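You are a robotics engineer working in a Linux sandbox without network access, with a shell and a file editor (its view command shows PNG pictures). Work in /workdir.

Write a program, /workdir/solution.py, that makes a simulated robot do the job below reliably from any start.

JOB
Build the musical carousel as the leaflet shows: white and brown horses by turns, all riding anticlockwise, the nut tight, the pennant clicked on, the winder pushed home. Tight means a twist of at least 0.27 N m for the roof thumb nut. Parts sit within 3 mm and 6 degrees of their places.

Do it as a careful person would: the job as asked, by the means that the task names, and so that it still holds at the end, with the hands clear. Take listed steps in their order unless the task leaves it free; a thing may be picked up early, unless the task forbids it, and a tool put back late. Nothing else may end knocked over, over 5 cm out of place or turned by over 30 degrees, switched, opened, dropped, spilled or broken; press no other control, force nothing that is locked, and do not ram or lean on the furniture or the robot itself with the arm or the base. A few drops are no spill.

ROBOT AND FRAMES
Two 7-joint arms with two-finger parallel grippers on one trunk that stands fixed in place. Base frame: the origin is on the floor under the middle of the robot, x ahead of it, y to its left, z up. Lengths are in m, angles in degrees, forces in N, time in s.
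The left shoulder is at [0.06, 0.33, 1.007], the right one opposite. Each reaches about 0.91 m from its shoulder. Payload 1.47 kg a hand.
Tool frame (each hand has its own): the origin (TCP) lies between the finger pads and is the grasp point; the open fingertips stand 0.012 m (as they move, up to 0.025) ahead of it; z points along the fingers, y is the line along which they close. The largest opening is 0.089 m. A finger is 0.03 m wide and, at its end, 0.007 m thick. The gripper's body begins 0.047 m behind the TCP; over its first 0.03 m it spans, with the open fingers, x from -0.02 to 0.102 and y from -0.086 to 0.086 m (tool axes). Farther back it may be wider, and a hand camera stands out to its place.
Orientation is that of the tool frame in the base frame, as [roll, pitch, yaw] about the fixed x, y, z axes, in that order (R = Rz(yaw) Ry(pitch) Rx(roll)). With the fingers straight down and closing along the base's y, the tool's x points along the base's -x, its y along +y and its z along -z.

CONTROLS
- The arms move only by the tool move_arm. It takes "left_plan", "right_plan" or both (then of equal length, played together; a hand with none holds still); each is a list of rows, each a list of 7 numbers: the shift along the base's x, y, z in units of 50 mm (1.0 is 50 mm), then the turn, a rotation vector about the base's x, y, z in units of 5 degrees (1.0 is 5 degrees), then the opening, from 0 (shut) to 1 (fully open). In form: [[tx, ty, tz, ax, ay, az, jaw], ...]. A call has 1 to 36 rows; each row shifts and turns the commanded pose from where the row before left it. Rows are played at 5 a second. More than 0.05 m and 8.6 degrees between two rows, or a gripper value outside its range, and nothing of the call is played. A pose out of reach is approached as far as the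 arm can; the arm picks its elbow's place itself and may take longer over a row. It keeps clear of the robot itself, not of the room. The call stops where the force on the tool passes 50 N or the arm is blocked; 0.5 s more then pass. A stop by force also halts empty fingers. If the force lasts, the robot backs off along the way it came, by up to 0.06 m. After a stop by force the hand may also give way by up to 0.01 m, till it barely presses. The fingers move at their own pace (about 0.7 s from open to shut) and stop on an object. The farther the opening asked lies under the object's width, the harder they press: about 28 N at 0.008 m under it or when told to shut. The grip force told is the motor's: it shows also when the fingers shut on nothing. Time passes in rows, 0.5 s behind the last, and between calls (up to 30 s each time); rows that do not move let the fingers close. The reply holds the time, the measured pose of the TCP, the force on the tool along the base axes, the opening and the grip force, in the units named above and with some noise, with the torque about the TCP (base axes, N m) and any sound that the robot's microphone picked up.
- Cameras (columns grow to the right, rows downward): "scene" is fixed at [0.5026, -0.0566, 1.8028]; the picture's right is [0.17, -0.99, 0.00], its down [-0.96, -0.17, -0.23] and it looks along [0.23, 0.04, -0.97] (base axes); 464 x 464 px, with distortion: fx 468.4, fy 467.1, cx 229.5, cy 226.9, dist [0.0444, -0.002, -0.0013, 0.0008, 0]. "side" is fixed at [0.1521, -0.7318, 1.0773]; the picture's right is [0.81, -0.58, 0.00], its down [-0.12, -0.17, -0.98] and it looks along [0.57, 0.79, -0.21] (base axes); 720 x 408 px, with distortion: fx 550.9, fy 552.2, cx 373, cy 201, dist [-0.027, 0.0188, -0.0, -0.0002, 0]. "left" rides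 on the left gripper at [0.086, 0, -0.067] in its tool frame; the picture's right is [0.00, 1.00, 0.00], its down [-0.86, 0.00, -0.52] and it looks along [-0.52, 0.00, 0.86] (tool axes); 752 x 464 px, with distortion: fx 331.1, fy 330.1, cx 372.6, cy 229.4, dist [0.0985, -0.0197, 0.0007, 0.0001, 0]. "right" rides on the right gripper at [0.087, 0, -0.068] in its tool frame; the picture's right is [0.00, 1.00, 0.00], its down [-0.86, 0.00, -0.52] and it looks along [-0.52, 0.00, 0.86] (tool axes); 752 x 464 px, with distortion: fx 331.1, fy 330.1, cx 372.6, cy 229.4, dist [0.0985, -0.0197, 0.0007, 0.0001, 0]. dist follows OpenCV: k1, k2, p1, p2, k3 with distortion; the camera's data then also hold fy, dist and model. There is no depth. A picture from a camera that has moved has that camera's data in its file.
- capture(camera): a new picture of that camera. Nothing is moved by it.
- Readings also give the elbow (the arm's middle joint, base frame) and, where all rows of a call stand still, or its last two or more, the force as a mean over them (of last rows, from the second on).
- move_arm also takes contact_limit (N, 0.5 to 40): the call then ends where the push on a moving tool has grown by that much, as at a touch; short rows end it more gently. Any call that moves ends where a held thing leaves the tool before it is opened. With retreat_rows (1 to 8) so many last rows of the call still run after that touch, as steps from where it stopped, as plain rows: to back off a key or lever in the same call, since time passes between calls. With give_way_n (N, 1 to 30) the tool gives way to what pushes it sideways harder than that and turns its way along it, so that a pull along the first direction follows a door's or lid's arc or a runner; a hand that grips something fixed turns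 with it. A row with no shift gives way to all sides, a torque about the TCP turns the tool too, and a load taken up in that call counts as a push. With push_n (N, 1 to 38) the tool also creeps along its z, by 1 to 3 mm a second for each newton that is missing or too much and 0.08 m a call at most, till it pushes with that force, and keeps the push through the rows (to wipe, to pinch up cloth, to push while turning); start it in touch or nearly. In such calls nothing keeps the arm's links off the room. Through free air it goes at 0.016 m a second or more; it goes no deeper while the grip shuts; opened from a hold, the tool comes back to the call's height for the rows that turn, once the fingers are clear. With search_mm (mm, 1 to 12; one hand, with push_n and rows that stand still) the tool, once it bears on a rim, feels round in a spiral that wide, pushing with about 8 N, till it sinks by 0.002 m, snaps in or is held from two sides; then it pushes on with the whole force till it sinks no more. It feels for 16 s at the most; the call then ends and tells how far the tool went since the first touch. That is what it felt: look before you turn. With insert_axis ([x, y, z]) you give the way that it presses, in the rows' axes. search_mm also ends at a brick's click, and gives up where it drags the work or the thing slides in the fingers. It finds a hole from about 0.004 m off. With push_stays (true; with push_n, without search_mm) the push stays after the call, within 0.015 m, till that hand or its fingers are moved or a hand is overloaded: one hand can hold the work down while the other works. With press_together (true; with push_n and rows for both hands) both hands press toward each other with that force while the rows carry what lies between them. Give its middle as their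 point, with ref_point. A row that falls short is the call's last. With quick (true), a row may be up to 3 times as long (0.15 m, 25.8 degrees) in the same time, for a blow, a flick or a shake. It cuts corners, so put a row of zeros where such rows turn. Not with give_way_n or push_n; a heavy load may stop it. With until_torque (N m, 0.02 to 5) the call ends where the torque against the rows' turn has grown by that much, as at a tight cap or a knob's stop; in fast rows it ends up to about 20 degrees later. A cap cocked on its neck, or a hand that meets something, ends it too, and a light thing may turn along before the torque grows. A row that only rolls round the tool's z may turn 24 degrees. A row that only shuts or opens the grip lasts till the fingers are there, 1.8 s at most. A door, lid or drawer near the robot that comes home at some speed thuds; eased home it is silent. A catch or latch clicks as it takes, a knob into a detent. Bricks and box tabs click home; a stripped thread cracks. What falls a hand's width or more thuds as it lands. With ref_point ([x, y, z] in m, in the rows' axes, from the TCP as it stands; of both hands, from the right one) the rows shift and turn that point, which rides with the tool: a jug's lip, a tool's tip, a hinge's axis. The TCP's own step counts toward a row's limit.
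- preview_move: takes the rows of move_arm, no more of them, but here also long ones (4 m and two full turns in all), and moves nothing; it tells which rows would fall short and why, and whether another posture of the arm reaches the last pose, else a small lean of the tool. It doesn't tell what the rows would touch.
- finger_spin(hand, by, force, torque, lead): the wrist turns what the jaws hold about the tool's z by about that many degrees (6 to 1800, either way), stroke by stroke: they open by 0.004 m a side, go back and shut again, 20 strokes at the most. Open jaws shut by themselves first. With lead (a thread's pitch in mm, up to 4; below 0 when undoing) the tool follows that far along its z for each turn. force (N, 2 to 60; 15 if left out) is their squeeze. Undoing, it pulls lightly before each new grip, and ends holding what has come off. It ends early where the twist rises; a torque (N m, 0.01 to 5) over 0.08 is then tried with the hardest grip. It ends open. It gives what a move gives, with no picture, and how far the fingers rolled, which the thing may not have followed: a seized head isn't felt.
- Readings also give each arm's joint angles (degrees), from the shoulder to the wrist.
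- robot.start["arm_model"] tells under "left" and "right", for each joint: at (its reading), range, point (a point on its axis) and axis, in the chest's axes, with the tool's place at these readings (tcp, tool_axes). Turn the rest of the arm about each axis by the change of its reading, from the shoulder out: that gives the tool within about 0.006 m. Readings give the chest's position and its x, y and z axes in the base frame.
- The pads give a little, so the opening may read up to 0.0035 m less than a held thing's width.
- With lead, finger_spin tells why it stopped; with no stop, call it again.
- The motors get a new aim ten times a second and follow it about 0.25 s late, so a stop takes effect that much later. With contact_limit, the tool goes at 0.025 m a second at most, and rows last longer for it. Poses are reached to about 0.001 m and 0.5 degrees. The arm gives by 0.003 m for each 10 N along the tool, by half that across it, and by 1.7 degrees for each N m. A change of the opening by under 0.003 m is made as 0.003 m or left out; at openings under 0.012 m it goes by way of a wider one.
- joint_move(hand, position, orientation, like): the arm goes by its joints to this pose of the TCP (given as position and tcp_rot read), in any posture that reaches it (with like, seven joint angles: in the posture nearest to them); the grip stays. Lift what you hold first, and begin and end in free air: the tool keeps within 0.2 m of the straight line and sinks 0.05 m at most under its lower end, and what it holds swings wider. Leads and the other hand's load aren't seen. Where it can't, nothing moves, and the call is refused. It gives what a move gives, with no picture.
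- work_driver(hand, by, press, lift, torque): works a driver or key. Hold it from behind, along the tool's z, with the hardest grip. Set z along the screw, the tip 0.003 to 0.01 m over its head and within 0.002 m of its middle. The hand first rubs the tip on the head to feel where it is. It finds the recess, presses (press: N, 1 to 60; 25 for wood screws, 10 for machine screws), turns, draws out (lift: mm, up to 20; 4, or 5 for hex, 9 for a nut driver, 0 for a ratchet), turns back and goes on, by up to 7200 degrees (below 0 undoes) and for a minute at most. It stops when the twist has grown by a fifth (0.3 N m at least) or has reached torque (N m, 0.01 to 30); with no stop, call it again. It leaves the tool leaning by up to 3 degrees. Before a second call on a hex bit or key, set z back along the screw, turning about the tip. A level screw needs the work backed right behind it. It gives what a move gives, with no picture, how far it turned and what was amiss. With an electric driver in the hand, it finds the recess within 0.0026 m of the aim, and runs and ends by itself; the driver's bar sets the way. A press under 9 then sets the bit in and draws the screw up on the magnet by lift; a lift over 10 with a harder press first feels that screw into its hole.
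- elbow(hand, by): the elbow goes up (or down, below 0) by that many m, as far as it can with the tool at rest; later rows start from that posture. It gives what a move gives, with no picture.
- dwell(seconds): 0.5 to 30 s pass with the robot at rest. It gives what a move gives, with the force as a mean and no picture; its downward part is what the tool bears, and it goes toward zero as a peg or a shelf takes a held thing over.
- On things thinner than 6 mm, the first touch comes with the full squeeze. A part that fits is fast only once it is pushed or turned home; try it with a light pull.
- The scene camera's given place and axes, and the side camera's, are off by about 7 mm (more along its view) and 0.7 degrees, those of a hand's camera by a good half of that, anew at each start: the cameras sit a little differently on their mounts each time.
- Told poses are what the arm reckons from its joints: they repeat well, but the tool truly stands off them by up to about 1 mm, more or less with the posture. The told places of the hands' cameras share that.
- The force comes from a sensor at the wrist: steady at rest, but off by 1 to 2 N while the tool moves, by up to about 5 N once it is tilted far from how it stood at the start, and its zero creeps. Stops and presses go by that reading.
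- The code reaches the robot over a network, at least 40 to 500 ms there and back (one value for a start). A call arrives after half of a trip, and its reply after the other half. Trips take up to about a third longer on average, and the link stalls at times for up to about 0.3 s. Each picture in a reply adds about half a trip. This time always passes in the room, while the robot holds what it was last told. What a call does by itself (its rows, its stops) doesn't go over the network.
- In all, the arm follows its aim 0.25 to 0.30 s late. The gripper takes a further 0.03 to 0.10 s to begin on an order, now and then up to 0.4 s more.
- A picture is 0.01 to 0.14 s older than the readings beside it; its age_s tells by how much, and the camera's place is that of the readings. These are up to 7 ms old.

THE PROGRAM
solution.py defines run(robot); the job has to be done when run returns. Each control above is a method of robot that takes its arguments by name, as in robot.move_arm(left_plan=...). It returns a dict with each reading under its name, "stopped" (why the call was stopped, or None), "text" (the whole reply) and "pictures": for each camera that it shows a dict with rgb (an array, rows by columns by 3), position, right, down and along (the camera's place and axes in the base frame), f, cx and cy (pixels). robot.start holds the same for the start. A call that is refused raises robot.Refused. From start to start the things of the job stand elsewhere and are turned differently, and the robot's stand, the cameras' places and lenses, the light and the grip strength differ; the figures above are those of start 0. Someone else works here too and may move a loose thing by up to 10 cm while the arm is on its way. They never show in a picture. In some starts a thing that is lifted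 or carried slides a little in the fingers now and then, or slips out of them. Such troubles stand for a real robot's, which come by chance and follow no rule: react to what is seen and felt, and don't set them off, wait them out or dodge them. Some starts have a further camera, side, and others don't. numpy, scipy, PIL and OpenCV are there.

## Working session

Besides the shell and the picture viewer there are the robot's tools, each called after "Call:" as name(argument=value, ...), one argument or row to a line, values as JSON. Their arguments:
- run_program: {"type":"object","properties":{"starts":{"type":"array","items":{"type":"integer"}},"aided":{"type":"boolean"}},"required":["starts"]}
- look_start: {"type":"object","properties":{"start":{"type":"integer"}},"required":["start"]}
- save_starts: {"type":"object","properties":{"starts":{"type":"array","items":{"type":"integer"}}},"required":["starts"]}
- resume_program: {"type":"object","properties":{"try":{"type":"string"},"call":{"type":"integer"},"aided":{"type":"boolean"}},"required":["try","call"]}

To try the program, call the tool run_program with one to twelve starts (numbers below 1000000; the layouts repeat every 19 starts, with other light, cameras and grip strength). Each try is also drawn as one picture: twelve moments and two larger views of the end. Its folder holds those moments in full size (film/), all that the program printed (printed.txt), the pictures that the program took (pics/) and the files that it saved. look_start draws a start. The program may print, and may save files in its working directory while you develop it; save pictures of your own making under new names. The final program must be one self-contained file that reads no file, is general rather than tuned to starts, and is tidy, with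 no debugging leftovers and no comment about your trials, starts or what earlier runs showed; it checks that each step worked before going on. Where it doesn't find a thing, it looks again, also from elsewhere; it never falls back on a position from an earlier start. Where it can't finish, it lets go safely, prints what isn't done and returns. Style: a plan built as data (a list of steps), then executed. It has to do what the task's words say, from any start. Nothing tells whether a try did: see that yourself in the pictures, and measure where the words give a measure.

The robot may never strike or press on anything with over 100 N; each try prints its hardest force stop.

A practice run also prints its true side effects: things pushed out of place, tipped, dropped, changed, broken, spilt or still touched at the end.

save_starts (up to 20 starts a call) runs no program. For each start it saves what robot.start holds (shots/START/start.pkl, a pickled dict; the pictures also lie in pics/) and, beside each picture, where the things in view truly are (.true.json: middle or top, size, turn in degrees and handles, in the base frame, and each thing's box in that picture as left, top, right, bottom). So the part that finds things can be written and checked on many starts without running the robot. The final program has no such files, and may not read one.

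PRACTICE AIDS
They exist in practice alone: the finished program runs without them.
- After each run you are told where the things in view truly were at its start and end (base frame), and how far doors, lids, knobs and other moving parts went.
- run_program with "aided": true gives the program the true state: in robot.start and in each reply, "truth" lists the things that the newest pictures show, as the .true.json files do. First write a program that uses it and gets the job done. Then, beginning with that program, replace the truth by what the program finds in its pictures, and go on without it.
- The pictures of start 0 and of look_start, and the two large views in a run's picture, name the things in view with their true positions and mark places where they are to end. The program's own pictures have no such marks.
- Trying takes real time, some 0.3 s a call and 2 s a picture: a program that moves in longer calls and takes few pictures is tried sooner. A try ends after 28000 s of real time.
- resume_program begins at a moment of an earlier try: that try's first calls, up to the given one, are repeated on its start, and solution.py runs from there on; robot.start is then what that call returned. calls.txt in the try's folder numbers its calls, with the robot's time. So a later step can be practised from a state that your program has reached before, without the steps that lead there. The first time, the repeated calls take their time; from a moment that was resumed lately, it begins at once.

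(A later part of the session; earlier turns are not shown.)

```bash
cd /workdir && cat src/f_grip.py src/y_plan.py src/z_run.py
```

```text
# ---------------------------------------------------------------- choosing a grip

ALL_ROUND = range(0, 360, 10)
BACK_OFF, LIFT = shift(z=-0.06), shift(z=0.025)
RAKED = 0.036


@dataclass
class Grip:
    """The tool's pose in the part's frame, the part's width there, and the openings to take and leave it.

    A grip that holds less surely than the others has a `cost`; its fingers may come too deep by `spare`.
    They are driven to the opening `shut`, which for a gentle hold is only a little under the width.
    """
    tool: np.ndarray
    width: float
    wide: float
    loose: float
    cost: float
    spare: float = 0
    shut: float = 0


def grips(width, corner, headings, tilts, inset=0, play=(16, 8), cost=0, spare=0, shut=0):
    """Grips whose lowest finger corner lies `inset` short of the point `corner`; all in mm."""
    return [Grip(shift(*np.array(corner) * MM) @ turn(z=heading) @ shift(-np.sign(tilt) * inset * MM)
                 @ leaning(0, tilt) @ shift(-np.sign(tilt) * 15 * MM, 0, -fingertips(width * MM)),
                 width * MM, (width + play[0]) * MM, (width + play[1]) * MM, cost, spare * MM, shut * MM)
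            for tilt in tilts for heading in headings]


def grips_as_it_lies(part):
    """Grips from above at the part's holds, with the fingers closing level; those by a pad's edge cost more."""
    found = []
    for rank, (width, frames) in enumerate(part.holds):
        slopes = np.abs((part.pose @ frames)[:, 2, 1])
        level = frames[slopes < min(slopes.min() + 0.04, 0.5)]
        for frame, tilt, aside, deep in product(level[::len(level) // 13 + 1], ALL_ROUND,
                                                (-12, -9, -5, 0, 5, 9, 12), (2, 3.5, 5.5, 9, 15)):
            tool = frame @ leaning(0, tilt) @ shift(aside * MM, 0, deep * MM - fingertips(width))
            if (part.pose @ tool)[2, 2] < -0.35:
                cost = rank + 3 / deep + 3 / (15 - abs(aside))
                found.append(Grip(tool, width, width + 14 * MM, width + 12 * MM, cost))
    return found


def awkwardness(hand, stations, points, limit):
    """How near the arm comes to its limits and to the points, at these poses with these openings."""
    total = 0
    for pose, opening in stations:
        joints = hand.chain.posture(pose) if total < limit else None
        if joints is None:
            return np.inf
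        total += strain(joints) ** 8 + 3 * MM / max(hand.clearance(pose, opening, points, joints), 1e-6)
        total += 2 * any(alike(pose, missed, 0.03, 25) for missed in hand.missed)
    return total


def fits(grip, part):
    """Whether the fingers touch the part nowhere but where they grip it."""
    points = apply(inv(grip.tool), np.r_[part.surface, part.surface + grip.spare * UP])
    return all(solid.distance(points) > 0 for opening in (grip.width + 2.5 * MM, grip.loose, grip.wide)
               for solid in gripper_solids(round(opening / MM)))


def choose_grip(bench, step, hands):
    """The hand, grip and seat with which the part is best taken and set in, or None."""
    part, base, felt = bench.named(step.part), bench.named(step.base), bench.board.pose[2, 3]
    ground, seats = min(felt, part.lowest), step.seats(part, base)
    possible = [grip for grip in step.grips
                if underside(part.pose @ grip.tool, grip.width) > ground + 0.4 * MM and fits(grip, part)]
    wheeled = [turn(z=share * (step.wheel - base.wheeled)) for share in (0.5, 1) if step.wheel]
    best, choice = 15.0, None
    for hand in hands:
        other = bench.other(hand)
        points = bench.obstacles(hand, without=[part] + [other] * (not other.held))
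        takes = [part.pose @ grip.tool for grip in possible]
        taking = [grip.cost + awkwardness(hand, [(take, grip.wide), (take @ BACK_OFF, grip.wide)], points, best)
                  for grip, take in zip(possible, takes)]
        costs = np.add.outer(taking, [cost for cost, _ in seats]) + 2 * max(0, -hand.outward * part.pose[1, 3])
        for which, where in zip(*np.unravel_index(np.argsort(costs, axis=None), costs.shape)):
            if costs[which, where] > best:
                break
            grip, seat = possible[which], seats[where][1]
            leave, *later = [base.pose @ onward @ seat @ grip.tool for onward in (np.eye(4), *wheeled)]
            if underside(leave, grip.width) < felt + 0.4 * MM:
                continue
            swing = abs(hand.chain.wound(takes[which]) - hand.chain.wound(leave))
            cost = costs[which, where] + swing / 600 + 2 * (swing > 15) + 3 * (swing > 200)
            stations = [(pose @ back, grip.loose) for pose in (leave, *later) for back in (np.eye(4), BACK_OFF)]
            stations.append((base.pose @ step.before(seat) @ grip.tool, grip.width))
            cost += awkwardness(hand, stations, points, best - cost)
            if cost < best:
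                best, choice = cost, (hand, grip, seat)
    return choice


def roomy_ways(own, others, board):
    """Headings along which a part's points can slide over the felt past the others, with the room they then have."""
    tree, from_above = KDTree(others), KDTree(others[:, :2])
    for heading in range(0, 360, 15):
        slid = [own + far * turn(z=heading)[:3, 0] for far in np.linspace(0, RAKED, 9)]
        crowding = [np.maximum(5 * MM - tree.query(points)[0], 0).sum() for points in slid]
        on_felt = np.abs(apply(inv(board.pose), slid[-1])[:, :2]) < FELT_SIZE / 2
        if max(crowding) < crowding[0] + 3 * MM and on_felt.all():
            yield heading, from_above.query(slid[-1][:, :2])[0].mean()


def choose_rake(bench, part):
    """A hand, and the poses between which its shut fingertips push a part on the felt toward the open."""
    felt, own = bench.board.pose[2, 3], apply(part.pose, part.surface)
    others = bench.obstacles(bench.hands[0], without=[part, *bench.hands])
    slides = abs(part.lowest - felt) < 4 * MM and (part.fallen or not part.stand)
    ways = roomy_ways(own, others, bench.board) if slides else []
    tips = [(abs(aside) / 12 + abs(grip.tool[1, 1]) / 2, grip.tool) for aside in (0, 8, -8, 18, -18, 30, -30)
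            for grip in grips(0, (0, aside, 1.5), range(0, 360, 30), (0, 20, -20, 40, -40), inset=-6)]
    strokes = sorted(product(ways, tips), key=lambda stroke: stroke[1][0] - stroke[0][1] / 0.01)
    for (heading, _), (_, tool) in strokes:
        frame = shift(*part.middle[:2], felt) @ turn(z=heading)
        line = [frame @ shift(ahead) @ tool for ahead in np.arange(-0.08, 0.02, 3 * MM)]
        gaps = (bench.hands[0].clearance(pose, 0, own) for pose in line)
        near = next((index for index, gap in enumerate(gaps) if gap < 2.5 * MM), 0)
        if near and min(islice(gaps, 4), default=0) < -2 * MM:
            path = [shift(*far * frame[:3, 0]) @ line[near - 1] for far in np.linspace(0, RAKED + 4 * MM, 4)]
            stations = [(pose, 0) for pose in (*path, path[0] @ BACK_OFF, path[-1] @ BACK_OFF)]
            for hand in bench.hands:
                if awkwardness(hand, stations, others, 4) < 4:
                    return hand, path[0], path[-1]
    raise NoGrip(f"no hand can get at the {part.name} as it lies")


def easy_stroke(hand, place, grip, angle):
    """The grip turned anticlockwise round a place, in steps of 6 degrees, over the arc that strains the arm least."""
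    poses = sorted((turn(z=yaw) @ grip.tool for yaw in range(0, 360, 6)),
                   key=lambda pose: hand.chain.wound(place @ pose))
    postures = [hand.chain.posture(place @ pose) for pose in poses]
    strains = np.array([1.5 if joints is None else strain(joints) for joints in postures])
    count = angle // 6 + 1
    first = np.convolve(strains ** 8, np.ones(count), "valid").argmin()
    if strains.min() > 1:
        raise Trouble(f"the {hand.side} hand doesn't reach the nut")
    return [poses[index] for index in range(first, first + count) if strains[index] < 1]

# ---------------------------------------------------------------- the plan

def on_spindle(height, seat=None):
    return shift(z=height * MM) if seat is None else seat, SPINDLE_TOP / MM - height


def in_socket(angle):
    """A horse's seat: seen from above, it heads anticlockwise round the platform."""
    return turn(z=angle) @ shift(SOCKET_RADIUS, 0, 4 * MM) @ turn(z=90), 12.3


def by_hub(height, tilts, inset=0):
    return grips(23.5, (0, 0, height), range(0, 360, 30), tilts, inset)


BY_KNOB = [grip for height, tilt, inset in ((73, 20, 8), (72, 30, 4), (70, 40, 0), (71, 50, 0),
                                            (76, 20, 8), (76, 35, 2))
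           for grip in grips(11.8, (0, 0, height), ALL_ROUND, (tilt, -tilt), inset,
                             cost=height // 76, spare=5, shut=8)]
BY_WINGS = [grip for x, z, tilt in ((26, -10, 16), (24, -11, 25), (23.7, -11, 26), (23.5, -11, 27), (21.5, -11, 35))
            for grip in grips(28, (x, 0, z), [180], [tilt])]
OFF_THE_FELT = grips(28, (14.5, 0, -2.2), [180], (40, 47, 54), cost=5)
PUSH_WINDER = Step(Task.push_home, "winder", "drum", IN_BUSH, 18, BY_WINGS + OFF_THE_FELT, way=(1, 0, 0))
HOLD_WINDER = Step(Task.grasp, "winder", "drum", IN_BUSH, 0, BY_WINGS, way=(1, 0, 0))
LEVEL_WINDER = Step(Task.level, "winder", "drum", IN_BUSH, 0, grips(14, (38, 0, -4), [180], [35], play=(0, 0)),
                    way=(1, 0, 0))
PLAN = [
    Step(Task.set_in, "movement", "drum", shift(29.3 * MM, 0, 12 * MM), 7,
         grips(39.5, (3, 0, 11), (0, 180), (20, 25, 30, 35), play=(14, 5))),
    PUSH_WINDER,
    Step(Task.set_in, "cover", "drum", *on_spindle(40), by_hub(5.7, [40])),
    Step(Task.set_in, "platform", "drum", *on_spindle(55, PLATFORM_SEAT), by_hub(6.5, [40])),
    Step(Task.mount, "first brown horse", "platform", *in_socket(90), BY_KNOB),
    Step(Task.mount, "second brown horse", "platform", *in_socket(270), BY_KNOB, wheel=90),
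    Step(Task.mount, "first white horse", "platform", *in_socket(180), BY_KNOB),
    Step(Task.mount, "second white horse", "platform", *in_socket(0), BY_KNOB),
    Step(Task.straighten, "first brown horse", "platform", *in_socket(90), BY_KNOB),
    Step(Task.straighten, "second brown horse", "platform", *in_socket(270), BY_KNOB),
    Step(Task.straighten, "first white horse", "platform", *in_socket(180), BY_KNOB),
    Step(Task.straighten, "second white horse", "platform", *in_socket(0), BY_KNOB),
    Step(Task.set_in, "column", "drum", *on_spindle(73),
         grips(25.5, (0, 0, 68), range(0, 360, 30), (30, 35, 40), inset=1)),
    Step(Task.set_in, "roof", "drum", *on_spindle(159), by_hub(27, (30, 40), inset=1)),
    Step(Task.screw_on, "nut", "drum", shift(z=200 * MM), 12.7, by_hub(2, [-25], inset=6), wheel=-45),
    Step(Task.tighten, "nut", "drum", shift(z=200 * MM), 0, grips(23.5, (0, 0, -2), range(0, 360, 5), [-60], inset=-10),
         wheel=-36),
    Step(Task.set_in, "pennant", "drum", shift(z=217.3 * MM), 6.7,
         grips(12.8, (0, 0, 1.5), range(15, 360, 30), (25, 35, 42), inset=2)),
    Step(Task.click_on, "pennant", "drum", shift(z=216 * MM), 0,
         grips(5, (0, 0, 16.5), (0, 180), (25, 30, 35, 40), play=(12, 12))),
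    PUSH_WINDER,
    LEVEL_WINDER,
]
LEEWAYS = (0.7, 0.75, 0.8, 0.85, 0.9, 1)


def carry_out(bench, step):
    """Does a step; after a mishap it takes stock and begins the step anew."""
    for leeway in LEEWAYS:
        try:
            return Task(bench, step, leeway).attempt()
        except Trouble as trouble:
            if isinstance(trouble, Shortfall) and trouble.bearable and leeway == 1:
                return None
            print(f"Once more, since {trouble}.")
            if not isinstance(trouble, Shortfall):
                with suppress(Trouble):
                    Task(bench, step).take_stock()
    return Task(bench, step).attempt()


def run(robot):
    bench, to_do = Bench(robot), dict(enumerate(PLAN))
    try:
        bench.survey(); bench.left = len(to_do); checkpoint("surveyed")
        for number, step in enumerate(PLAN):
            try:
                carry_out(bench, step)
                del to_do[number]; bench.left -= 1; checkpoint("done")
            except Shortfall as shortfall:
                print(f"Going on, though {shortfall}.")
    except (Trouble, robot.Refused) as trouble:
        print(f"Stopped, since {trouble}.")
    print(f"Not done: {', '.join(map(str, to_do.values()))}." if to_do else "The carousel is built.")
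    bench.stand_back()
```

```bash
cd /workdir && cat src/d_arm.py src/e_bench.py | head -c 29500
```

```text
# ---------------------------------------------------------------- the arms

WIDEST = 89 * MM
WRIST = -0.247 * UP
STILL = [0] * 6
HAND_CAMERA = shift(0.0865, 0, -0.068) @ turn(z=90) @ turn(x=-31.13)


class Trouble(Exception):
    """A step didn't go as it should."""


class Shortfall(Trouble):
    """A step was done, but could be done better; nothing has gone astray."""

    def __init__(self, text, bearable=False):
        super().__init__(text)
        self.bearable = bearable


class NoGrip(Trouble):
    """A part can't be taken as it lies."""


def leaning(heading, tilt):
    """The tool turned so that its fingers point down and by `tilt` toward `heading`.

    The hand's camera looks toward `heading`, 31 degrees higher than the fingers.
    """
    return turn(z=heading) @ turn(y=180 - tilt)


def heading_of(pose):
    return yaw_of(pose @ turn(y=180))


def looking_at(point, heading, tilt, distance):
    """The tool's pose that has the point in the middle of the hand camera's picture."""
    return shift(*point) @ leaning(heading, tilt) @ shift(*-apply(HAND_CAMERA, distance * UP))


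def fingertips(opening):
    """How far the fingertips stand ahead of the TCP: the fingers swing on 55 mm links."""
    return np.sqrt(0.055 ** 2 - (0.0355 - (WIDEST - opening) / 2) ** 2) - 0.030


def slabs(*levels):
    return Block([(x, y, z) for xs, ys, z in levels for x in xs for y in ys], HIDDEN)


@lru_cache(maxsize=None)
def gripper_solids(opening_mm):
    """The fingers, their links, the body with the box on its back, the camera and its stalk."""
    half, tip = opening_mm / 2, fingertips(opening_mm * MM) / MM
    solids = []
    for s in (-1, 1):
        solids += [slabs(((-15, 15), (s * half, s * (half + 7.5)), tip),
                         ((-15, 15), (s * half, s * (half + 16)), tip - 40)),
                   slabs(((-16, 16), (s * half, s * (half + 20)), tip - 38),
                         ((-16, 16), (s * 14, s * (60 + 0.6 * half)), -42),
                         ((-16, 16), (s * 14, s * (60 + 0.6 * half)), -70))]
    return solids + [slabs(((-20, 29), (-53, 53), -47), ((-38, 38), (-48, 48), -155)),
                     slabs(((-40, 40), (-52, 40), -155), ((-40, 40), (-52, 40), -230)),
                     box((-58, -30), (-35, 35), (-122, -84), HIDDEN),
                     upright([(71, -86), (98, -69), (109, -90), (83, -107)], (-14, 14), HIDDEN),
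                     upright([(34, -131), (34, -119), (76, -93), (82, -101)], (-6, 6), HIDDEN)]


def underside(pose, opening, load=None):
    """The height of the lowest point of the gripper and its load."""
    solids = gripper_solids(round(opening / MM)) + ([load] if load else [])
    return (np.concatenate([solid.corners for solid in solids]) @ pose[2, :3]).min() + pose[2, 3]


def envelope(part):
    directions = unit(np.array(np.meshgrid(*[np.arange(-2, 3)] * 3)).reshape(3, -1).T)
    return Block(part.surface[np.unique((part.surface @ directions.T).argmax(axis=0))] / MM, ANY, part.local)


def strain(joints):
    """From 0 to 1 as the elbow or the wrist nears the end of its easy range."""
    return np.abs((joints[3:] - [95, 0, 86, 0]) / [67, 120, 64, 165]).max()


class Chain:
    """An arm's joints, to tell which poses it reaches at ease with the elbow up."""

    def __init__(self, start, side):
        model = start["arm_model"][side]
        chest = shift(*start["chest position"])
        chest[:3, :3] = np.array(start["chest axes"]).T
        self.at = np.array(model["at"])
        self.points = apply(chest, model["point"])
        self.axes = unit(np.array(model["axis"]) @ chest[:3, :3].T)
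        self.tool = chest @ shift(*model["tcp"])
        self.tool[:3, :3] = chest[:3, :3] @ np.array(model["tool_axes"]).T

    def forward(self, joints):
        turns = Rotation.from_rotvec(self.axes * np.radians(joints - self.at)[:, None]).as_matrix()
        pose, points, axes = np.eye(4), [], []
        for point, axis, rotation in zip(self.points, self.axes, turns):
            points.append(apply(pose, point))
            axes.append(pose[:3, :3] @ axis)
            joint = shift(*(point - rotation @ point))
            joint[:3, :3] = rotation
            pose = pose @ joint
        return pose @ self.tool, np.array(points), np.array(axes)

    def bearing(self, pose):
        """The direction from the shoulder to the wrist."""
        x, y, _ = apply(pose, WRIST) - self.points[0]
        return np.degrees(np.arctan2(y, x))

    def wound(self, pose):
        """The tool's heading, counted so that it never passes the last joint's stop."""
        return self.bearing(pose) + wrap(heading_of(pose) - self.bearing(pose) - 180)

    def posture(self, pose, seed=None):
        """Joint angles for the pose, or None where the arm would be stretched or cramped."""
        sense, bearing = np.sign(self.axes[0, 2]), self.bearing(pose)
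        joints = np.array([sense * bearing, 30, 0, 85, 0, 65, sense * (bearing - self.wound(pose))]
                          if seed is None else seed, float)
        for _ in range(20):
            now, points, axes = self.forward(joints)
            error = np.r_[pose[:3, 3] - now[:3, 3], 0.3 * np.radians(rotvec(pose @ inv(now)))]
            if norm(error) < 0.5 * MM:
                return joints if strain(joints) < 1 else None
            effect = np.r_[np.cross(axes, now[:3, 3] - points).T, 0.3 * axes.T] * [1, 1, 0, 1, 1, 1, 1]
            step = effect.T @ np.linalg.solve(effect @ effect.T + 1e-4 * np.eye(6), error)
            joints += np.degrees(step) * min(1, 0.4 / np.abs(step).max())
        return None


class Hand:
    """One arm with its gripper and camera.

    `error` is how the tool was last seen off its told pose; `missed` are the poses that it didn't get to.
    """

    def __init__(self, robot, side):
        self.robot, self.side = robot, side
        self.chain, self.camera = Chain(robot.start, side), Camera()
        self.outward = 1 if side == "left" else -1
        self.rest = shift(0.5, 0.48 * self.outward, 1.03) @ leaning(-120 * self.outward, 0)
        self.error, self.held, self.gripped, self.heard, self.missed = np.eye(4), None, 0.0, "", []
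        self.take_in(robot.start)
        self.opening = self.width

    def read(self, name):
        return np.array(self.reply[f"{self.side}_{name}"], float)

    def take_in(self, reply):
        self.reply = reply
        self.heard += str(reply.get("heard") or "")
        self.told, self.width = shift(*self.read("position")), float(self.read("width"))
        self.told[:3, :3] = Rotation.from_euler("xyz", self.read("tcp_rot"), degrees=True).as_matrix()

    @property
    def pose(self):
        return self.error @ self.told

    @property
    def slack(self):
        return self.read("grip_force") < 3

    @property
    def gripper(self):
        return Body("gripper", gripper_solids(round(self.width / MM)), self.pose)

    @property
    def forearm(self):
        elbow, _, wrist = self.chain.forward(self.read("joint angles"))[1][3:6]
        length, pose = norm(wrist - elbow) / MM, shift(*elbow)
        pose[:3, :3] = Rotation.align_vectors(wrist - elbow, UP)[0].as_matrix()
        profile = [(0, -60, HIDDEN), (60, -40, HIDDEN), (60, length + 40, HIDDEN), (0, length + 60)]
        return Body("forearm", [Lathe(profile)], pose, spacing=0.02)

    @property
    def load(self):
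        """A block round what the hand holds, in the tool's frame."""
        return envelope(self.held) if self.held else None

    def bringing(self, pose):
        """The tool's pose that has the held part at this pose."""
        return pose @ inv(self.held.local)

    def play(self, rows, **options):
        """Plays the rows; tells why they were cut short, or None."""
        jaw = float(np.clip(self.opening / WIDEST, 0, 1))
        for first in range(0, len(rows), 36):
            plan = [[float(value) for value in row] + [jaw] for row in rows[first:first + 36]]
            self.take_in(self.robot.move_arm(**{f"{self.side}_plan": plan}, **options))
            if self.held and (self.slack or self.width < max(self.gripped - 5 * MM, self.gripped / 2)):
                part, self.held = self.held, None
                part.attach(None if part.parent is self else part.parent)
                raise Trouble(f"the {part.name} slipped out of the fingers")
            if self.reply["stopped"]:
                return self.reply["stopped"]
        return None

    def move(self, *goals, pace=0.045, spin=8.5, pause=0, **options):
        """Goes straight from goal to goal, in rows of `pace` m and `spin` degrees at most."""
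        rows = []
        for start, goal in zip((self.pose, *goals), goals):
            move, twist = goal[:3, 3] - start[:3, 3], rotvec(goal @ inv(start))
            count = int(max(norm(move) / pace, norm(twist) / spin)) + 1
            rows += [[*move / count / 0.05, *twist / count / 5]] * count
        return self.play(rows + [STILL] * pause, **options)

    def settle(self, goal, point=(0, 0, 0)):
        """Goes to a nearby pose, with this point of the tool's frame as exactly as the arm's steps allow."""
        if np.abs(rotvec(goal @ inv(self.pose))).max() > 0.5:
            self.move(goal, pace=0.01, pause=1)
        for gain in (1, 0.8, 0.6, 0.6):
            off = apply(goal, point) - apply(self.pose, point)
            if norm(off) < 0.6 * MM:
                break
            self.move(shift(*gain * off) @ self.pose, pace=0.01, pause=1)

    def circle(self, point, goal):
        """Goes round the upright through the point to a pose."""
        angle = self.chain.wound(self.pose) - self.chain.wound(goal)
        yaws = np.linspace(angle, 0, 2 + int(abs(angle) / 7.5))[1:]
        self.move(*[shift(*point) @ turn(z=yaw) @ shift(*-point) @ goal for yaw in yaws], pause=1)
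        self.move(goal, pause=1)

    def feel(self, goal):
        """Goes slowly to a nearby pose; tells whether nothing stood in the way."""
        return any(not self.move(goal, pace=0.005, contact_limit=4) or norm((goal - self.pose)[:3, 3]) < 1.5 * MM
                   for _ in range(2))

    def torque_about(self, point):
        """The torque on the tool about the upright through the point."""
        return (self.read("ft_torque") + np.cross(self.pose[:3, 3] - point, self.read("force")))[2]

    def jaws(self, opening):
        self.opening = opening
        self.play([STILL] * 2)

    def swing(self, goal):
        """Goes to a pose in free air by the joints, which also sets the elbow upright."""
        angles = Rotation.from_matrix(goal[:3, :3]).as_euler("xyz", degrees=True)
        self.take_in(self.robot.joint_move(hand=self.side, position=goal[:3, 3].tolist(),
                                           orientation=angles.tolist(),
                                           like=self.chain.posture(goal).tolist()))

    def look(self):
        picture = self.robot.capture(camera=self.side)["pictures"][self.side]
        fingers = Body("fingers", gripper_solids(round(self.width / MM))[:5], self.told)
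        return View(picture, self.camera, [fingers], self.told @ HAND_CAMERA)

    def clearance(self, pose, opening, points, joints=None, load=None):
        """The least distance of the gripper, its load and the forearm from the points, up to 0.05 m."""
        solids = gripper_solids(round(opening / MM)) + ([load] if load else [])
        local = apply(inv(pose), points[((points - apply(pose, -0.07 * UP)) ** 2).sum(axis=1) < 0.24 ** 2])
        least = 0.05
        for solid in solids:
            near = local[((local - solid.centre) ** 2).sum(axis=1) < (solid.radius + least) ** 2]
            least = min(least, solid.distance(near))
        if joints is not None:
            elbow, _, wrist = self.chain.forward(joints)[1][3:6]
            arm = np.linspace(elbow, wrist, 8)
            high = points[points[:, 2] > arm[:, 2].min() - 0.12][::3]
            least = min(least, norm(high[:, None] - arm).min(initial=1.0) - 0.07)
        return least

    def between(self, start, goal, pace=0.03):
        """Poses on the straight way, turning the way round that the wrist allows."""
        swing = self.chain.wound(goal) - self.chain.wound(start)
        lean = rotvec(inv(turn(z=swing) @ start) @ goal)
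        move = goal[:3, 3] - start[:3, 3]
        count = int(np.ceil(max(norm(move) / pace, (abs(swing) + norm(lean)) / 7.9) - 1e-6))
        upright_start = shift(*-start[:3, 3]) @ start
        return [shift(*(start[:3, 3] + share * move)) @ turn(z=share * swing) @ upright_start
                @ turn(*share * lean) for share in np.arange(1, count + 1) / max(count, 1)]

    def route(self, goal, points, edge):
        """The best way to the goal over some stops in free air that keeps clear of the points, or None.

        A load is kept the farther from the table's front `edge` the higher it has to go.
        """
        start, load, opening = self.pose, self.load, self.width if self.held else self.opening
        escape = 0.04 * (self.chain.posture(start) is None)
        margins = [self.clearance(end, opening, points, self.chain.posture(end), load) - 2 * MM
                   for end in (start, goal)]
        floor = min(FELT_HEIGHT + 0.015, *[underside(end, opening, load) - 2 * MM for end in (start, goal)])

        def passable(poses):
            joints = None
            for pose in poses:
                margin = min(0.02, *[least + 0.15 * max(0, norm(pose[:3, 3] - end[:3, 3]) - 0.04)
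                                     for least, end in zip(margins, (start, goal))])
                joints = self.chain.posture(pose, joints)
                if (joints is None and norm(apply(pose - start, WRIST)) >= escape
                        or underside(pose, opening, load) < floor
                        or self.clearance(pose, opening, points, joints, load) < margin):
                    return False
            return True

        stops = []
        for end in (start, goal):
            stops += [shift(*rise * way) @ end for rise in (0.04, 0.09, 0.15, 0.22) for way in (UP, -end[:3, 2])]
            for place in product((0.54, 0.62), self.outward * np.array([-0.1, 0.05, 0.2, 0.35]), (0.9, 1.0, 1.08)):
                stops += [shift(*(place - end[:3, 3])) @ end, shift(*place) @ leaning(heading_of(end), 0)]
            for x, y, z in product((0.08, 0.14, 0.19), (-0.2, -0.12, 0, 0.12), (0, 0.06, 0.13, 0.24) if load else ()):
                stops.append(shift(edge + x - end[0, 3], y - end[1, 3], (start - end)[2, 3] + z) @ end)
        stops += [shift(ahead) @ start for ahead in (0.04, 0.08) if load]
        stops = [start, goal] + [stop for stop in stops if passable([stop])]
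        spots = np.array([[*stop[:3, 3], self.chain.wound(stop) / 300, stop[2, 0] / 5] for stop in stops])
        lengths, legs = norm(spots[:, None] - spots) + 0.03, {}
        if load:
            x, _, z = np.transpose([apply(stop, load.centre) for stop in stops])
            risks = 0.3 + ((z - FELT_HEIGHT) / np.maximum(x - edge, 0.02)) ** 2
            lengths *= np.add.outer(risks, risks)
        for _ in range(1200 if load else 400):
            before, path = dijkstra(lengths, indices=0, return_predecessors=True)[1], [1]
            while path[0] > 0:
                path.insert(0, before[path[0]])
            if path[0] < 0:
                break
            for a, b in zip(path, path[1:]):
                if (a, b) not in legs:
                    legs[a, b] = passable(self.between(stops[a], stops[b], 0.012))
                    lengths[a, b] *= legs[a, b]
                    lengths[[stop for stop in (a, b) if stop > 1 and not legs[a, b]]] *= 1.1
            if all(legs[leg] for leg in zip(path, path[1:])):
                return [pose for a, b in zip(path, path[1:]) for pose in self.between(stops[a], stops[b]) + [stops[b]]]
        return None

# ---------------------------------------------------------------- the workbench

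# What each hand looks at first: how far out and back on the board, heading, tilt and distance.
SURVEY = [(0.2, -0.04, 90, -10, 0.26), (0.2, -0.02, 20, 5, 0.28), (0.13, -0.02, -90, 0, 0.3),
          (0.05, -0.03, -55, 25, 0.3), (0.19, -0.05, -165, -22, 0.31)]


class Bench:
    """The two hands, and the board with the parts as far as they have been found."""

    def __init__(self, robot):
        self.robot, self.hands = robot, [Hand(robot, side) for side in ("left", "right")]
        self.overhead, self.parts = Camera(), kit()
        self.board, self.leaflet, self.stands = Body("board", BOARD), Body("leaflet", LEAFLET, spacing=0.03), []

    @property
    def things(self):
        return [body for body in (self.board, *self.stands, *self.parts.values()) if body.pose is not None]

    @property
    def edge(self):
        """How far ahead the table begins."""
        return self.board.pose[0, 3] - FELT_SIZE[1] / 2 - MARGIN

    @property
    def lost(self):
        return [part for part in self.parts.values() if part.local is None]

    def named(self, name):
        return self.parts.get(name, self.board)

    def other(self, hand):
        return self.hands[hand is self.hands[0]]

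    # ------------------------------------------------------------ getting about

    def obstacles(self, hand, without=()):
        """Points on all that the hand has to keep clear of."""
        bodies = [body for body in (*self.things[1:], self.leaflet)
                  if body.pose is not None and body not in (hand.held, *without)]
        if self.other(hand) not in without:
            bodies += [self.other(hand).gripper, self.other(hand).forearm]
        return np.concatenate([apply(body.pose, body.surface) for body in bodies])

    def travel(self, hand, goal, *keep_off):
        poses = hand.route(goal, np.concatenate([self.obstacles(hand), *keep_off]), self.edge)
        if poses is None or hand.move(*poses, pause=1) or not alike(hand.pose, goal, 8 * MM, 4):
            hand.missed.append(goal)
            raise Trouble(f"the {hand.side} hand {'fell short of its aim' if poses else 'has no free way'}")

    def park(self, hand):
        """Brings the hand to its resting place, and the elbow upright if it has strayed."""
        if norm(hand.pose[:3, 3] - hand.rest[:3, 3]) > 0.02:
            self.travel(hand, hand.rest)
            if norm(hand.read("elbow") - hand.chain.forward(hand.chain.posture(hand.rest))[1][3]) > 0.05:
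                with suppress(self.robot.Refused):
                    hand.swing(hand.rest)

    def stand_back(self):
        """Opens the hands a little, draws them back from whatever they are at, and parks them."""
        for hand in self.hands:
            hand.held = None
            hand.jaws(min(hand.width + 8 * MM, WIDEST))
            if hand.clearance(hand.pose, hand.opening, self.obstacles(hand)) < 0.01:
                hand.move(hand.pose @ BACK_OFF, pace=0.005, contact_limit=8)
        for hand in self.hands * 2:
            with suppress(Trouble):
                self.park(hand)

    def watch(self, hand, point):
        """Brings a free hand to where its camera sees the point, best at right angles to the other hand's."""
        points, hiding = self.obstacles(hand), self.things + [self.other(hand).gripper]
        hand.opening, choices = WIDEST, []
        for heading, tilt, distance in product(range(0, 360, 15), (15, 30, 45), (0.2, 0.24, 0.28)):
            pose = looking_at(point, heading, tilt, distance)
            askew = np.cos(np.radians(heading - heading_of(self.other(hand).pose))) ** 2
            swing = abs(hand.chain.wound(pose) - hand.chain.wound(hand.pose)) / 360
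            choices.append((2 * askew + 5 * distance + abs(tilt - 30) / 100 + swing / 2, pose))
        for _, pose in sorted(choices, key=lambda choice: choice[0]):
            eye = (pose @ HAND_CAMERA)[:3, 3]
            if underside(pose, hand.opening) < FELT_HEIGHT + 0.03 or hand.clearance(pose, hand.opening, points) < 0.03:
                continue
            if cast(hiding, eye, unit(point - eye)[None])[0][0] > norm(point - eye) - 0.03:
                joints = hand.chain.posture(pose)
                if joints is None or hand.clearance(pose, hand.opening, points, joints) < 0.02:
                    continue
                poses = hand.route(pose, points, self.edge)
                if poses and not hand.move(*poses, pause=1):
                    return True
        return False

    # ------------------------------------------------------------ finding things

    def look(self, hand, *watched):
        """Takes a picture; learns from it where the hand truly is, and how the parts have shifted."""
        view = hand.look()
        view.fingers += [self.other(hand).gripper, self.other(hand).forearm]
        held = [each.held for each in self.hands if each.held]
        still = [thing for thing in self.things if thing not in held]
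        frees = [thing.free(0.7 if thing in watched else 0.05) for thing in still if isinstance(thing, Part)]
        fit([view], still, [Free(view, 1, 0.1), *frees], held, (8, 5, 3, 2), density=6)
        hand.error = view.pose @ inv(view.told @ hand.camera.mount)
        view.fingers[0].pose = hand.pose
        self.follow_winder(view)
        return view

    def look_with(self, hands, *watched):
        """Pictures from these hands, in which the drum is found again if it has been pushed aside."""
        drum = self.parts["drum"]
        views = [self.look(hand, drum, *watched) for hand in hands]
        if has_gone(views, drum, self.things, FAINT) and refit(views, drum, self.things) > SEEN:
            return [self.look(hand, drum, *watched) for hand in hands]
        return views

    def follow_winder(self, view):
        """Finds the winder again if it has rolled or slid out a little, or the round drum has turned with it."""
        drum, winder, bush = self.parts["drum"], self.parts["winder"], Body("bush", [BUSH], np.eye(4))
        bush.parent = drum

        def rating():
            marks = np.concatenate([edge_marks([view], body, self.things) for body in (winder, bush)])
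            return (marks.sum() + 20 * FAINT) / (len(marks) + 20), len(marks), drum.pose, winder.local

        if winder.parent is not drum or drum.pose is None:
            return
        found = [rating()]
        believed, count, pose, _ = found[0]
        if believed < FAINT and count > 30:
            turns = *product(np.arange(-30, 20, 2.5), (-10, 10)), *product((-2, 0, 2), (-65, -35, 35, 65, 90))
            for (yaw, roll), out in product(turns, (1, 4.5, 8)):
                drum.pose, winder.local = pose @ turn(z=yaw), shift(out * MM) @ IN_BUSH @ turn(roll, 3)
                frees = [Free(drum, 0.3, (0, 0, 1)), Free(winder, (2, 0.3, 0.7), (6, 3, 1))]
                fit([view], [winder, bush], frees, self.things, (5, 3))
                found.append(rating())
        best = max(found, key=lambda each: each[0])
        _, _, drum.pose, winder.local = best if best[0] > max(SEEN, believed + 0.15) else found[0]
        if len(found) > 1: log("FOLLOW", "%.2f > %.2f" % (believed, best[0]), fmt(inv(pose) @ drum.pose), fmt(winder.local))

    def expect_all_in_place(self, views):
        for part in self.parts.values():
            if not part.parent and part.pose is not None and has_gone(views, part, self.things):
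                part.doubted = True
                raise Trouble(f"the {part.name} isn't where it was")

    def look_down(self):
        return View(self.robot.capture(camera="scene")["pictures"]["scene"], self.overhead)

    def overviews(self):
        """Pictures of the whole table: from above, then from each hand held high."""
        yield self.look_down()
        for hand in self.hands:
            hand.swing(looking_at((0.75, 0.05 * hand.outward, FELT_HEIGHT), 180, -20, 0.52))
            view = hand.look()
            hand.swing(hand.rest)
            yield view

    def find_board(self):
        for view in self.overviews():
            for self.board.pose in list(felt_patches(view)):
                learn_felt([view], [self.board])
                fit([view], [self.board], [Free(self.board, 10, (0, 0, 3))])
                self.leaflet.pose = self.board.pose
                if agreement([view], self.board, []) > 0.5 and self.locate(self.parts["drum"], [view]):
                    return view
        raise Trouble("the board with the drum is not to be seen")

    def felt_grid(self, beyond, spacing=2.5 * MM):
        """Places on the felt and so far beyond it, as far as the table goes in front."""
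        side, back = FELT_SIZE / 2
        x, y = np.meshgrid(np.arange(-side - beyond, side + beyond, spacing),
                           np.arange(-back - min(beyond, MARGIN), back + beyond, spacing))
        return apply(self.board.pose, np.stack([x, y, 0 * x], axis=-1)) * [1, 1, 0] + FELT_HEIGHT * UP

    def ground(self, places):
        """The places, moved up or down onto whatever lies there."""
        eye = apply(self.board.pose, 10 * UP)
        rays = unit(places.reshape(-1, 3) - eye)
        depth = np.minimum(cast(self.things, eye, rays)[0], (TABLE_HEIGHT - eye[2]) / rays[:, 2])
        return (eye + depth[:, None] * rays).reshape(places.shape)

    def standing(self, part, views, others):
        """Poses in which the part may stand upright: their agreement, the doubt about them, and the pose."""
        search, part.fallen = Search(views, others[1:] + [self.leaflet]), False
        yaws = yaw_of(self.board.pose) + np.arange(0, max(part.period, 1), 15.0)
        guesses = list(search.guesses(part, shift(z=part.raised), self.felt_grid(0.03), yaws))
        others = others + [each for each in self.parts.values() if each.parent and each.rides_on(part)]
        for support, part.pose in guesses:
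            if support > max(0.2, *[0.75 * guess[0] for guess in guesses]):
                showing = best_views(views, part.middle)
                if np.ptp(part.surface[:, 0]) > 0.1:
                    fit(showing, [part], [part.free(10)], others, (16, 11), density=6)
                fit(showing, [part], [part.free(5)], others, (8, 5, 3), density=6)
                for part.pose in search.likely_turns(part):
                    fit(showing, [part], [part.free(5)], others, (5, 3, 2), density=6)
                    yield agreement(showing, part, others), 0, part.pose

    def lying(self, part, views, others, spot, hiding):
        """The same for poses in which it may lie at a spot; those that sink into the ground are doubtful."""
        x, y = np.meshgrid(*[np.arange(-0.05, 0.05, 2.5 * MM)] * 2)
        showing, part.fallen = best_views(views, spot), True
        search, around = Search(showing, hiding), spot + np.stack([x, y, 0 * x], axis=-1)
        lies, yaws = list(part.lies()), np.arange(0, 360.0, 15)
        guesses = [guess for drop in {0, round(spot[2] - FELT_HEIGHT, 2)} for lie in lies
                   for guess in search.guesses(part, lie, around - drop * UP, yaws, min(4, 1 + 20 // len(lies)),
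                                               veers=(-5, 0, 5))]
        for support, part.pose in sorted(guesses, key=lambda guess: -guess[0])[:20]:
            if support > 0.2:
                fit(showing, [part], [part.free(8)], others, (8, 6, 4), density=6)
                fit(showing, [part], [part.free(4)], others, (4, 3, 2))
                sunk = min(spot[2], FELT_HEIGHT) - part.lowest
                yield agreement(showing, part, others), 0.05 + 30 * max(0, sunk - 2 * MM), part.pose

    def on_table(self, part, views, others):
        hiding = others[1:] + [self.leaflet]
        for spot in list(Search(views, hiding).spots(part, self.ground(self.felt_grid(0.08)))):
            yield from self.lying(part, views, others, spot, hiding)

    def on_carousel(self, part, views, others):
        drum, hiding = self.parts["drum"], [thing for thing in others if np.ptp(thing.surface[:, 0]) < 0.1]
        if drum.pose is not None:
            spot = self.ground(apply(drum.pose, (0.02, 0.02, 0)))
            yield from self.lying(part, views, others, spot, hiding)

    def locate(self, part, views, fallen=False, least=SEEN):
        """Searches the pictures for a loose part, which may have fallen; tells whether it was found."""
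        found = []
        for search in [self.standing] + [self.on_table, self.on_carousel] * (fallen and part.tips > 0):
            part.pose = None
            if search != self.on_carousel or not found:
                found += [each for each in search(part, views, self.things) if each[0] > least]
        log("LOCATE", part.name, *["%.2f/%d" % (s - d, tilt_of(p)) for s, d, p in sorted(found, key=lambda f: f[1] - f[0])[:7]])
        _, doubt, part.pose = max(found, key=lambda each: each[0] - each[1], default=(0, 1, None))
        part.fallen = doubt > 0
        if any(thing.parent is part for thing in self.things):
            swivel(best_views(views, part.middle), part, self.things)
        if part.home is None and not part.fallen:
            part.home = shift(*part.pose[:2, 3], self.board.pose[2, 3]) @ turn(z=yaw_of(part.pose))
            self.stands += [Body("stand", part.stand, part.home)] * bool(part.stand)
        return part.pose is not None

    def tour(self, look, veer=0):
        """Pictures of the board from both hands, which stay well above whatever may stand on it."""
        drum = self.parts["drum"]
        spindle = apply(drum.home if drum.pose is None else drum.pose,
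                        Lathe([(45, 100, ANY), (45, 215
```

```bash
cd /workdir && cat src/d_arm.py src/e_bench.py | tail -c +29400; cat src/b_kit.py; cat exp/rest.py; cat build.py
```

```text
rum.home if drum.pose is None else drum.pose,
                        Lathe([(45, 100, ANY), (45, 215, ANY), (0, 215)]).surface(0.01))
        unknown = np.r_[self.felt_grid(0, 0.016).reshape(-1, 3) + 0.1 * UP, spindle]
        views = []
        for hand in self.hands:
            hand.opening = WIDEST
            for out, back, heading, tilt, distance in SURVEY:
                point = apply(self.board.pose, (-hand.outward * out, back, 0))
                point[2] = FELT_HEIGHT
                with suppress(Trouble):
                    self.travel(hand, looking_at(point, hand.outward * (heading + veer), tilt, distance), unknown)
                    views.append(look(hand))
            self.travel(hand, hand.rest, unknown)
        return views

    def calibrate(self, views, reaches):
        """Fits the cameras' mounts together with all that has been found."""
        found = [part for part in self.parts.values() if part.pose is not None]
        frees = [Free(hand.camera, 6, 0.6) for hand in self.hands] + [Free(self.overhead, 20, 1.5)]
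        frees += [Free(self.board, (6, 6, 1), (0, 0, 1))] + [part.free(5) for part in found]
        fit(views, [self.board, *found], frees, self.stands, reaches, density=7)
        learn_felt(views, self.things)

    def survey(self):
        for hand in self.hands:
            hand.swing(hand.rest)
        overview, views = self.find_board(), self.tour(Hand.look)
        learn_felt(views, self.things)
        drum = self.parts["drum"]
        rough = drum.pose[:3, 3]
        nearest_first = sorted(views, key=lambda view: -unit(rough - view.eye) @ view.pose[:3, 2])
        if not any(self.locate(drum, [view]) for view in nearest_first):
            raise Trouble("the hands' cameras don't show the drum")
        correction = shift(*(drum.pose[:3, 3] - rough)[:2], FELT_HEIGHT - self.board.pose[2, 3])
        self.board.pose = self.leaflet.pose = correction @ self.board.pose
        if overview.camera is self.overhead:
            self.overhead.mount = inv(overview.told) @ correction @ overview.told
        self.calibrate(views + [overview], (16, 11, 7, 4))
        for part in self.parts.values():
            self.locate(part, views)
        self.calibrate(views + [overview], (4, 2))
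        self.seek(views)

    def review(self):
        """Looks the board over again for loose parts that aren't where they were."""
        views = self.tour(self.look)
        for part in self.parts.values():
            if not part.parent and part.pose is not None:
                if part.doubted or refit(best_views(views, part.middle, 3), part, self.things) < SEEN:
                    part.pose, part.doubted = None, False
        self.seek(views)

    def seek(self, views):
        """Searches for the lost parts in these pictures, and then in new ones from elsewhere."""
        for veer, least in ((0, SEEN), (35, FAINT), (-35, FAINT)):
            if veer and self.lost:
                views = views + self.tour(self.look, veer)
            for part in self.lost:
                if self.locate(part, views, fallen=True, least=least): log("FOUND", part.name, fmt(part.pose)); near(part)

# ---------------------------------------------------------------- the kit
# A part's origin is the middle of its foot (the winder's lies on its axis).  The kit's
# frame is the drum's, with x toward the winder's bush.

ALONG_X, ALONG_Y = turn(y=90), turn(x=-90)
TABLE_HEIGHT, FELT_HEIGHT = 0.742, 0.749
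FELT_SIZE, MARGIN = np.array([0.705, 0.315]), 0.03
SPINDLE_TOP = 211 * MM
SOCKET_RADIUS = 45 * MM
IN_BUSH = shift(73.6 * MM, 0, 24 * MM)

BOARD = [box((-352.5, 352.5), (-157.3, 157.3), (-7, 0), FELT),
         box((-360, 360), (-165, 165), (-7, -0.05), WOOD)]
LEAFLET = [Block([(x, y, z) for x in (left, left + 30)
                  for y, z in ((195, -9), (310, 270), (440, 270), (440, -9))], ANY)
           for left in range(-270, 270, 30)]
HOLDER = [Lathe([(9.4, 0, BROWN), (9.4, 13, BROWN), (3.5, 13, ANY), (0, 12)])]
REST = [box((-17, -9.4), (-5.8, 5.8), (0, 12.1), BROWN), box((6.5, 14.5), (-5.2, 5.2), (0, 12.1), BROWN)]
BUSH = Lathe([(0, 52, BRASS), (7.8, 52, BRASS), (7.8, 72, BRASS), (4.4, 72, ANY), (0, 72)], shift(z=24 * MM) @ ALONG_X)
DRUM = [Lathe([(0, 0.2, PINK), (69.1, 0.2, PINK), (69.1, 6.6, PINK), (65.6, 10.1, PINK),
               (65.6, 33.6, BRASS), (65.6, 37.4, PINK), (64.4, 40, PINK), (58, 40, PINK),
               (58, 12, PINK), (0, 12)]),
        Lathe([(0, 12, MIRROR), (3, 12, MIRROR), (3, 209.5, MIRROR), (1.5, 211, MIRROR), (0, 211)]),
        BUSH,
        *[box(x, (-23.1, 23.1), (12, 18.5), MIRROR) for x in ((11, 13.5), (46.5, 49))],
        *[box((11, 49), y, (12, 18.5), MIRROR) for y in ((-23.1, -20.6), (20.6, 23.1))]]
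MOVEMENT = [bevelled((-15.7, 15.7), (-19.7, 19.7), (0.3, 7.9), 0.6, STEEL),
            bevelled((-8.8, 8.8), (-19.5, -6.1), (6, 25.7), 1.6, STEEL),
            box((-15, -1), (-4, 18), (7, 10.4), STEEL),
            Lathe([(0, -4.8, BRASS), (5.9, -4.8, BRASS), (5.9, 18.9, BRASS), (0, 18.9)],
                  shift(5 * MM, 0, 14.3 * MM) @ ALONG_Y)]
WINDER = [Lathe([(0, -19, BRASS), (2.9, -19, BRASS), (2.9, 6, BRASS), (0, 6)], ALONG_X),
          *[plate([(3.4, 0), (9.3, 12.9 * s), (11.9, 14 * s), (16.3, 13.7 * s), (18.6, 11 * s),
                   (16.7, 0)], (-2.8, 2.8), BRASS) for s in (-1, 1)]]
COVER = [Lathe([(0, 0.1, CREAM), (65.9, 0.1, CREAM), (65.9, 4, CREAM), (11.8, 4, CREAM),
                (11.8, 15, CREAM), (3.2, 15, HOLE), (0, 15)])]
PLATFORM = [Lathe([(0, 0.1, BLUE), (63.6, 0.1, BRASS), (63.6, 4.2, BRASS), (61.9, 4.2, BLUE),
                   (11.7, 4.2, BLUE), (11.7, 17.9, BLUE), (3.3, 17.9, HOLE), (0, 17.9)]),
            *[Lathe([(0, 4, BRASS), (5.9, 4, BRASS), (5.9, 16.3, BRASS), (2.9, 16.2, HOLE), (0, 16.2)],
                    turn(z=angle) @ shift(SOCKET_RADIUS)) for angle in (0, 90, 180, 270)]]
COLUMN = [Lathe([(0, 0.1, BRASS), (13, 0.1, BRASS), (13, 5.2, MIRROR), (12.3, 5.2, MIRROR),
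                 (12.3, 80, BRASS), (13, 80, BRASS), (13, 85.2, SILVER), (12.2, 86.1, SILVER),
                 (3.9, 86.1, ANY), (0, 86.1)])]
ROOF = [Lathe([(0, 0.1, BRASS), (68.3, 0.1, BRASS), (68.3, 2.7, STRIPED), (68.3, 8, STRIPED),
               (11.8, 24.7, PINK), (11.8, 40, PINK), (3.2, 40, HOLE), (0, 40)])]
NUT = [Lathe([(0, 0.1, BRASS), (11.8, 0.1, BRASS), (11.8, 12.5, BRASS), (2.5, 15.8, BRASS),
              (2.5, 23, BRASS), (1.4, 24, BRASS), (0, 24)])]
PENNANT = [Lathe([(0, 0.1, RED), (6.4, 0.1, RED), (6.4, 13, RED), (4.5, 14, RED), (1.1, 14, BRASS),
                  (1.1, 37.6, BRASS), (0, 37.6)]),
           upright([(1, 25), (1, 36.8), (19.6, 30.9)], (-0.3, 0.3), RED)]


def horse(coat, saddle):
    legs = ([(12, 43), (16, 46), (22.3, 41), (20, 38)],
            [(19.6, 40), (22.3, 41), (20.9, 32.6), (18, 32.6)],
            [(-17, 44), (-13, 44), (-14.2, 36.5), (-17.1, 38.5)],
            [(-14.2, 36.5), (-17.1, 38.5), (-23.3, 33.5), (-21.5, 30.7)])
    return [Lathe([(0, 0, BRASS), (2.45, 0, BRASS), (2.45, 77.7, BRASS), (5.9, 79.7, BRASS),
                   (5.9, 90, BRASS), (2.5, 93.1, BRASS), (2.3, 95.4, BRASS), (0, 95.4)]),
            upright([(-15.8, 56.4), (-19.5, 51), (-16.5, 43.7), (12, 43.1), (16.1, 47), (16.1, 56)],
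                    (-5.4, 5.4), coat),
            upright([(7.2, 56), (16.4, 52), (19.9, 70), (16.6, 73.4)], (-5.4, 5.4), coat),
            upright([(16.6, 73.4), (20.4, 71.3), (26.4, 61), (25.5, 58.6), (17.5, 61.9)],
                    (-5.4, 5.4), coat),
            box((-7, 7), (-6.1, 6.1), (48.9, 57.3), saddle),
            upright([(4.1, 58), (8, 58), (16.5, 73), (15.2, 74.8)], (-1.6, 1.6), BRASS),
            upright([(-18, 56), (-18, 52.5), (-24, 51), (-25.7, 54.1)], (-1.7, 1.7), BRASS),
            upright([(-23.1, 53), (-25.8, 53), (-27.2, 42.9), (-24.2, 42.9)], (-1.7, 1.7), BRASS),
            *[upright(leg, (2.2 * s, 4.8 * s), coat) for leg in legs for s in (-1, 1)]]


def across(width, point, frame=np.eye(4), headings=range(0, 360, 5)):
    """A place to hold a part by: its width there (mm), and frames at the point whose y axes span it."""
    return width * MM, np.array([shift(*np.array(point) * MM) @ frame @ turn(z=heading) for heading in headings])


class Part(Body):
    """A part that looks the same every `period` degrees (0: round), and may lean by `play` degrees in its seat.

    It comes on a `stand`, which has it `raised` so high above its `home` on the felt.  Once it has
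    `fallen`, it may lie tipped by up to `tips` degrees, and is taken by one of its `holds`.
    """

    def __init__(self, name, solids, holds=(), period=360, play=0.5, tips=45, stand=None, raised=0.0):
        super().__init__(name, solids)
        self.holds, self.period, self.play, self.tips = holds, period, play, tips
        self.stand, self.raised = stand, raised
        self.home, self.fallen, self.doubted, self.wheeled = None, False, False, 0

    def resting(self, lie):
        """The turned pose, with the part's middle over the origin and its lowest point level with it."""
        points = apply(lie, self.surface)
        return shift(*-points.mean(axis=0)[:2], -points[:, 2].min()) @ lie

    def lies(self):
        """The ways in which it may lie after a fall, at even steps."""
        for tilt in np.arange(0, self.tips + 1, 22.5):
            count = max(1, round(4 * np.sin(np.radians(tilt))) * self.period // 90)
            for heading in np.arange(count) * self.period / count:
                yield self.resting(turn(y=tilt) @ turn(z=heading))

    def free(self, off):
        """Its freedom in a fit, some `off` mm from where it is thought: seated, held, fallen or standing."""
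        if isinstance(self.parent, Body):
            roll = 8 if self.solids is WINDER else self.play
            return Free(self, (0.3, 0.3, 0.2), (roll, self.play, 3 * bool(self.period)))
        if self.parent:
            pads, axis = inv(self.local) @ shift(z=10 * MM), self.local[:3, 2]
            pads = pads @ turn(y=np.degrees(np.arctan2(axis[0], axis[2])))
            yaw = 0.8 if self.solids is WINDER else 2 * off * bool(self.period)
            return Free(self, (off, 0.3, off), (0.7, 2 * off, yaw), pads)
        if self.fallen:
            turns = 2 * off * np.array([1, 1, bool(self.period)])
            return Free(self, off / 2, turns, shift(*self.surface.mean(axis=0)))
        lean = 2 * bool(self.stand)
        return Free(self, (off, off, off / 10), (lean, lean, 2 * off * bool(self.period)))


def kit():
    """The parts by name, the easiest to see first."""
    by_pole = [across(11.8, (0, 0, 85)), across(4.9, (0, 0, 24)), across(4.9, (0, 0, 8))]
    by_sides = [across(39.4, (0, 0, 7), headings=(0, 180)), across(31.4, (0, 0, 4), headings=(90, 270)),
                across(13.4, (0, -12.8, 21), headings=(0, 180)), across(17.6, (0, -12.8, 21), headings=(90, 270))]
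    by_wings = [*[across(28, (14, 0, z), headings=(0, 180)) for z in (0, 1.3, -1.3)], across(5.8, (-5, 0, 0), ALONG_X)]
    parts = [Part("drum", DRUM, tips=0),
             Part("cover", COVER, [across(23.5, (0, 0, 10))], period=0),
             Part("platform", PLATFORM, [across(23.5, (0, 0, 12))], period=90, play=2),
             Part("roof", ROOF, [across(23.5, (0, 0, 33))], period=60, play=1),
             Part("column", COLUMN, [across(25.5, (0, 0, z)) for z in (65, 43, 20)], period=0, tips=113),
             Part("movement", MOVEMENT, by_sides, tips=180),
             *[Part(f"{which} {coat} horse", horse(*colours), by_pole, play=3, tips=135, stand=HOLDER)
               for coat, colours in (("white", (WHITE, RED)), ("brown", (BROWN, NAVY)))
               for which in ("first", "second")],
             Part("winder", WINDER, by_wings, play=2, tips=90, stand=REST, raised=15 * MM),
             Part("nut", NUT, [across(23.5, (0, 0, 6))], period=0, tips=158),
             Part("pennant", PENNANT, [across(12.8, (0, 0, 6))], tips=135)]
    return {part.name: part for part in parts}
_run = run
@guarded
def run(robot):
    RESUME['calls'] = 709
    spy = begin(robot)
    def survey(bench):
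        for hand in bench.hands:
            hand.take_in(spy.start); hand.opening = hand.width
        drum = bench.parts['drum']; drum.pose = shift(0, 0.002) @ drum.pose
        for st in PLAN[:8]:
            p = bench.parts[st.part]; p.parent, p.local = bench.parts[st.base], st.seat
        bench.parts['platform'].local = PLATFORM_SEAT @ turn(z=90); bench.parts['platform'].wheeled = 90
        bench.parts['column'].pose = None
        bench.review()
    Bench.survey = survey
    PLAN[:], whole = PLAN[12:], PLAN[:]
    def survey2(bench):
        rest = PLAN[:]; PLAN[:] = whole; survey(bench); PLAN[:] = rest
    Bench.survey = survey2
    _run(spy); log('END cpu %.0f' % time.process_time())
"""build.py                      -> final solution.py
   build.py EXP [RUN CALL]       -> dev build with exp/EXP.py, optionally resuming from runs/RUN*/stateCALL.pkl"""
import sys,glob,base64,zlib
src=''.join(open(f).read()+'\n' for f in sorted(glob.glob('/workdir/src/*.py'))).rstrip()+'\n'
if len(sys.argv)>1:
    src+=open('/workdir/devtail.py').read()
    if len(sys.argv)>2:
        r=sys.argv[2].split('.'); f=glob.glob('/workdir/runs/%03d_%s/state%04d.pkl'%(int(r[0]),'start'+r[1] if len(r)>1 else '*',int(sys.argv[3])))[0]
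        src+='RESUME = pickle.loads(zlib.decompress(base64.b64decode(%r)))\n'%base64.b64encode(zlib.compress(open(f,'rb').read()))
    else: src+='RESUME = None\n'
    src+=open('/workdir/exp/%s.py'%sys.argv[1]).read()
else:
    import re
    src=re.sub(r'if (self.locate\(.*?\)): log\("FOUND".*',r'\1',src)
    src=re.sub(r'(?m)^ *(if len\(found\) > 1: )?(log\(|checkpoint\(|was = part.pose|was, base_was =).*\n','',src)
    src=re.sub(r'; (truth\(|bench.left).*','',src)
    src=re.sub(r'\n{4,}','\n\n\n',src)
compile(src,'solution.py','exec'); open('/workdir/solution.py','w').write(src); print(src.count('\n'),'lines')
```

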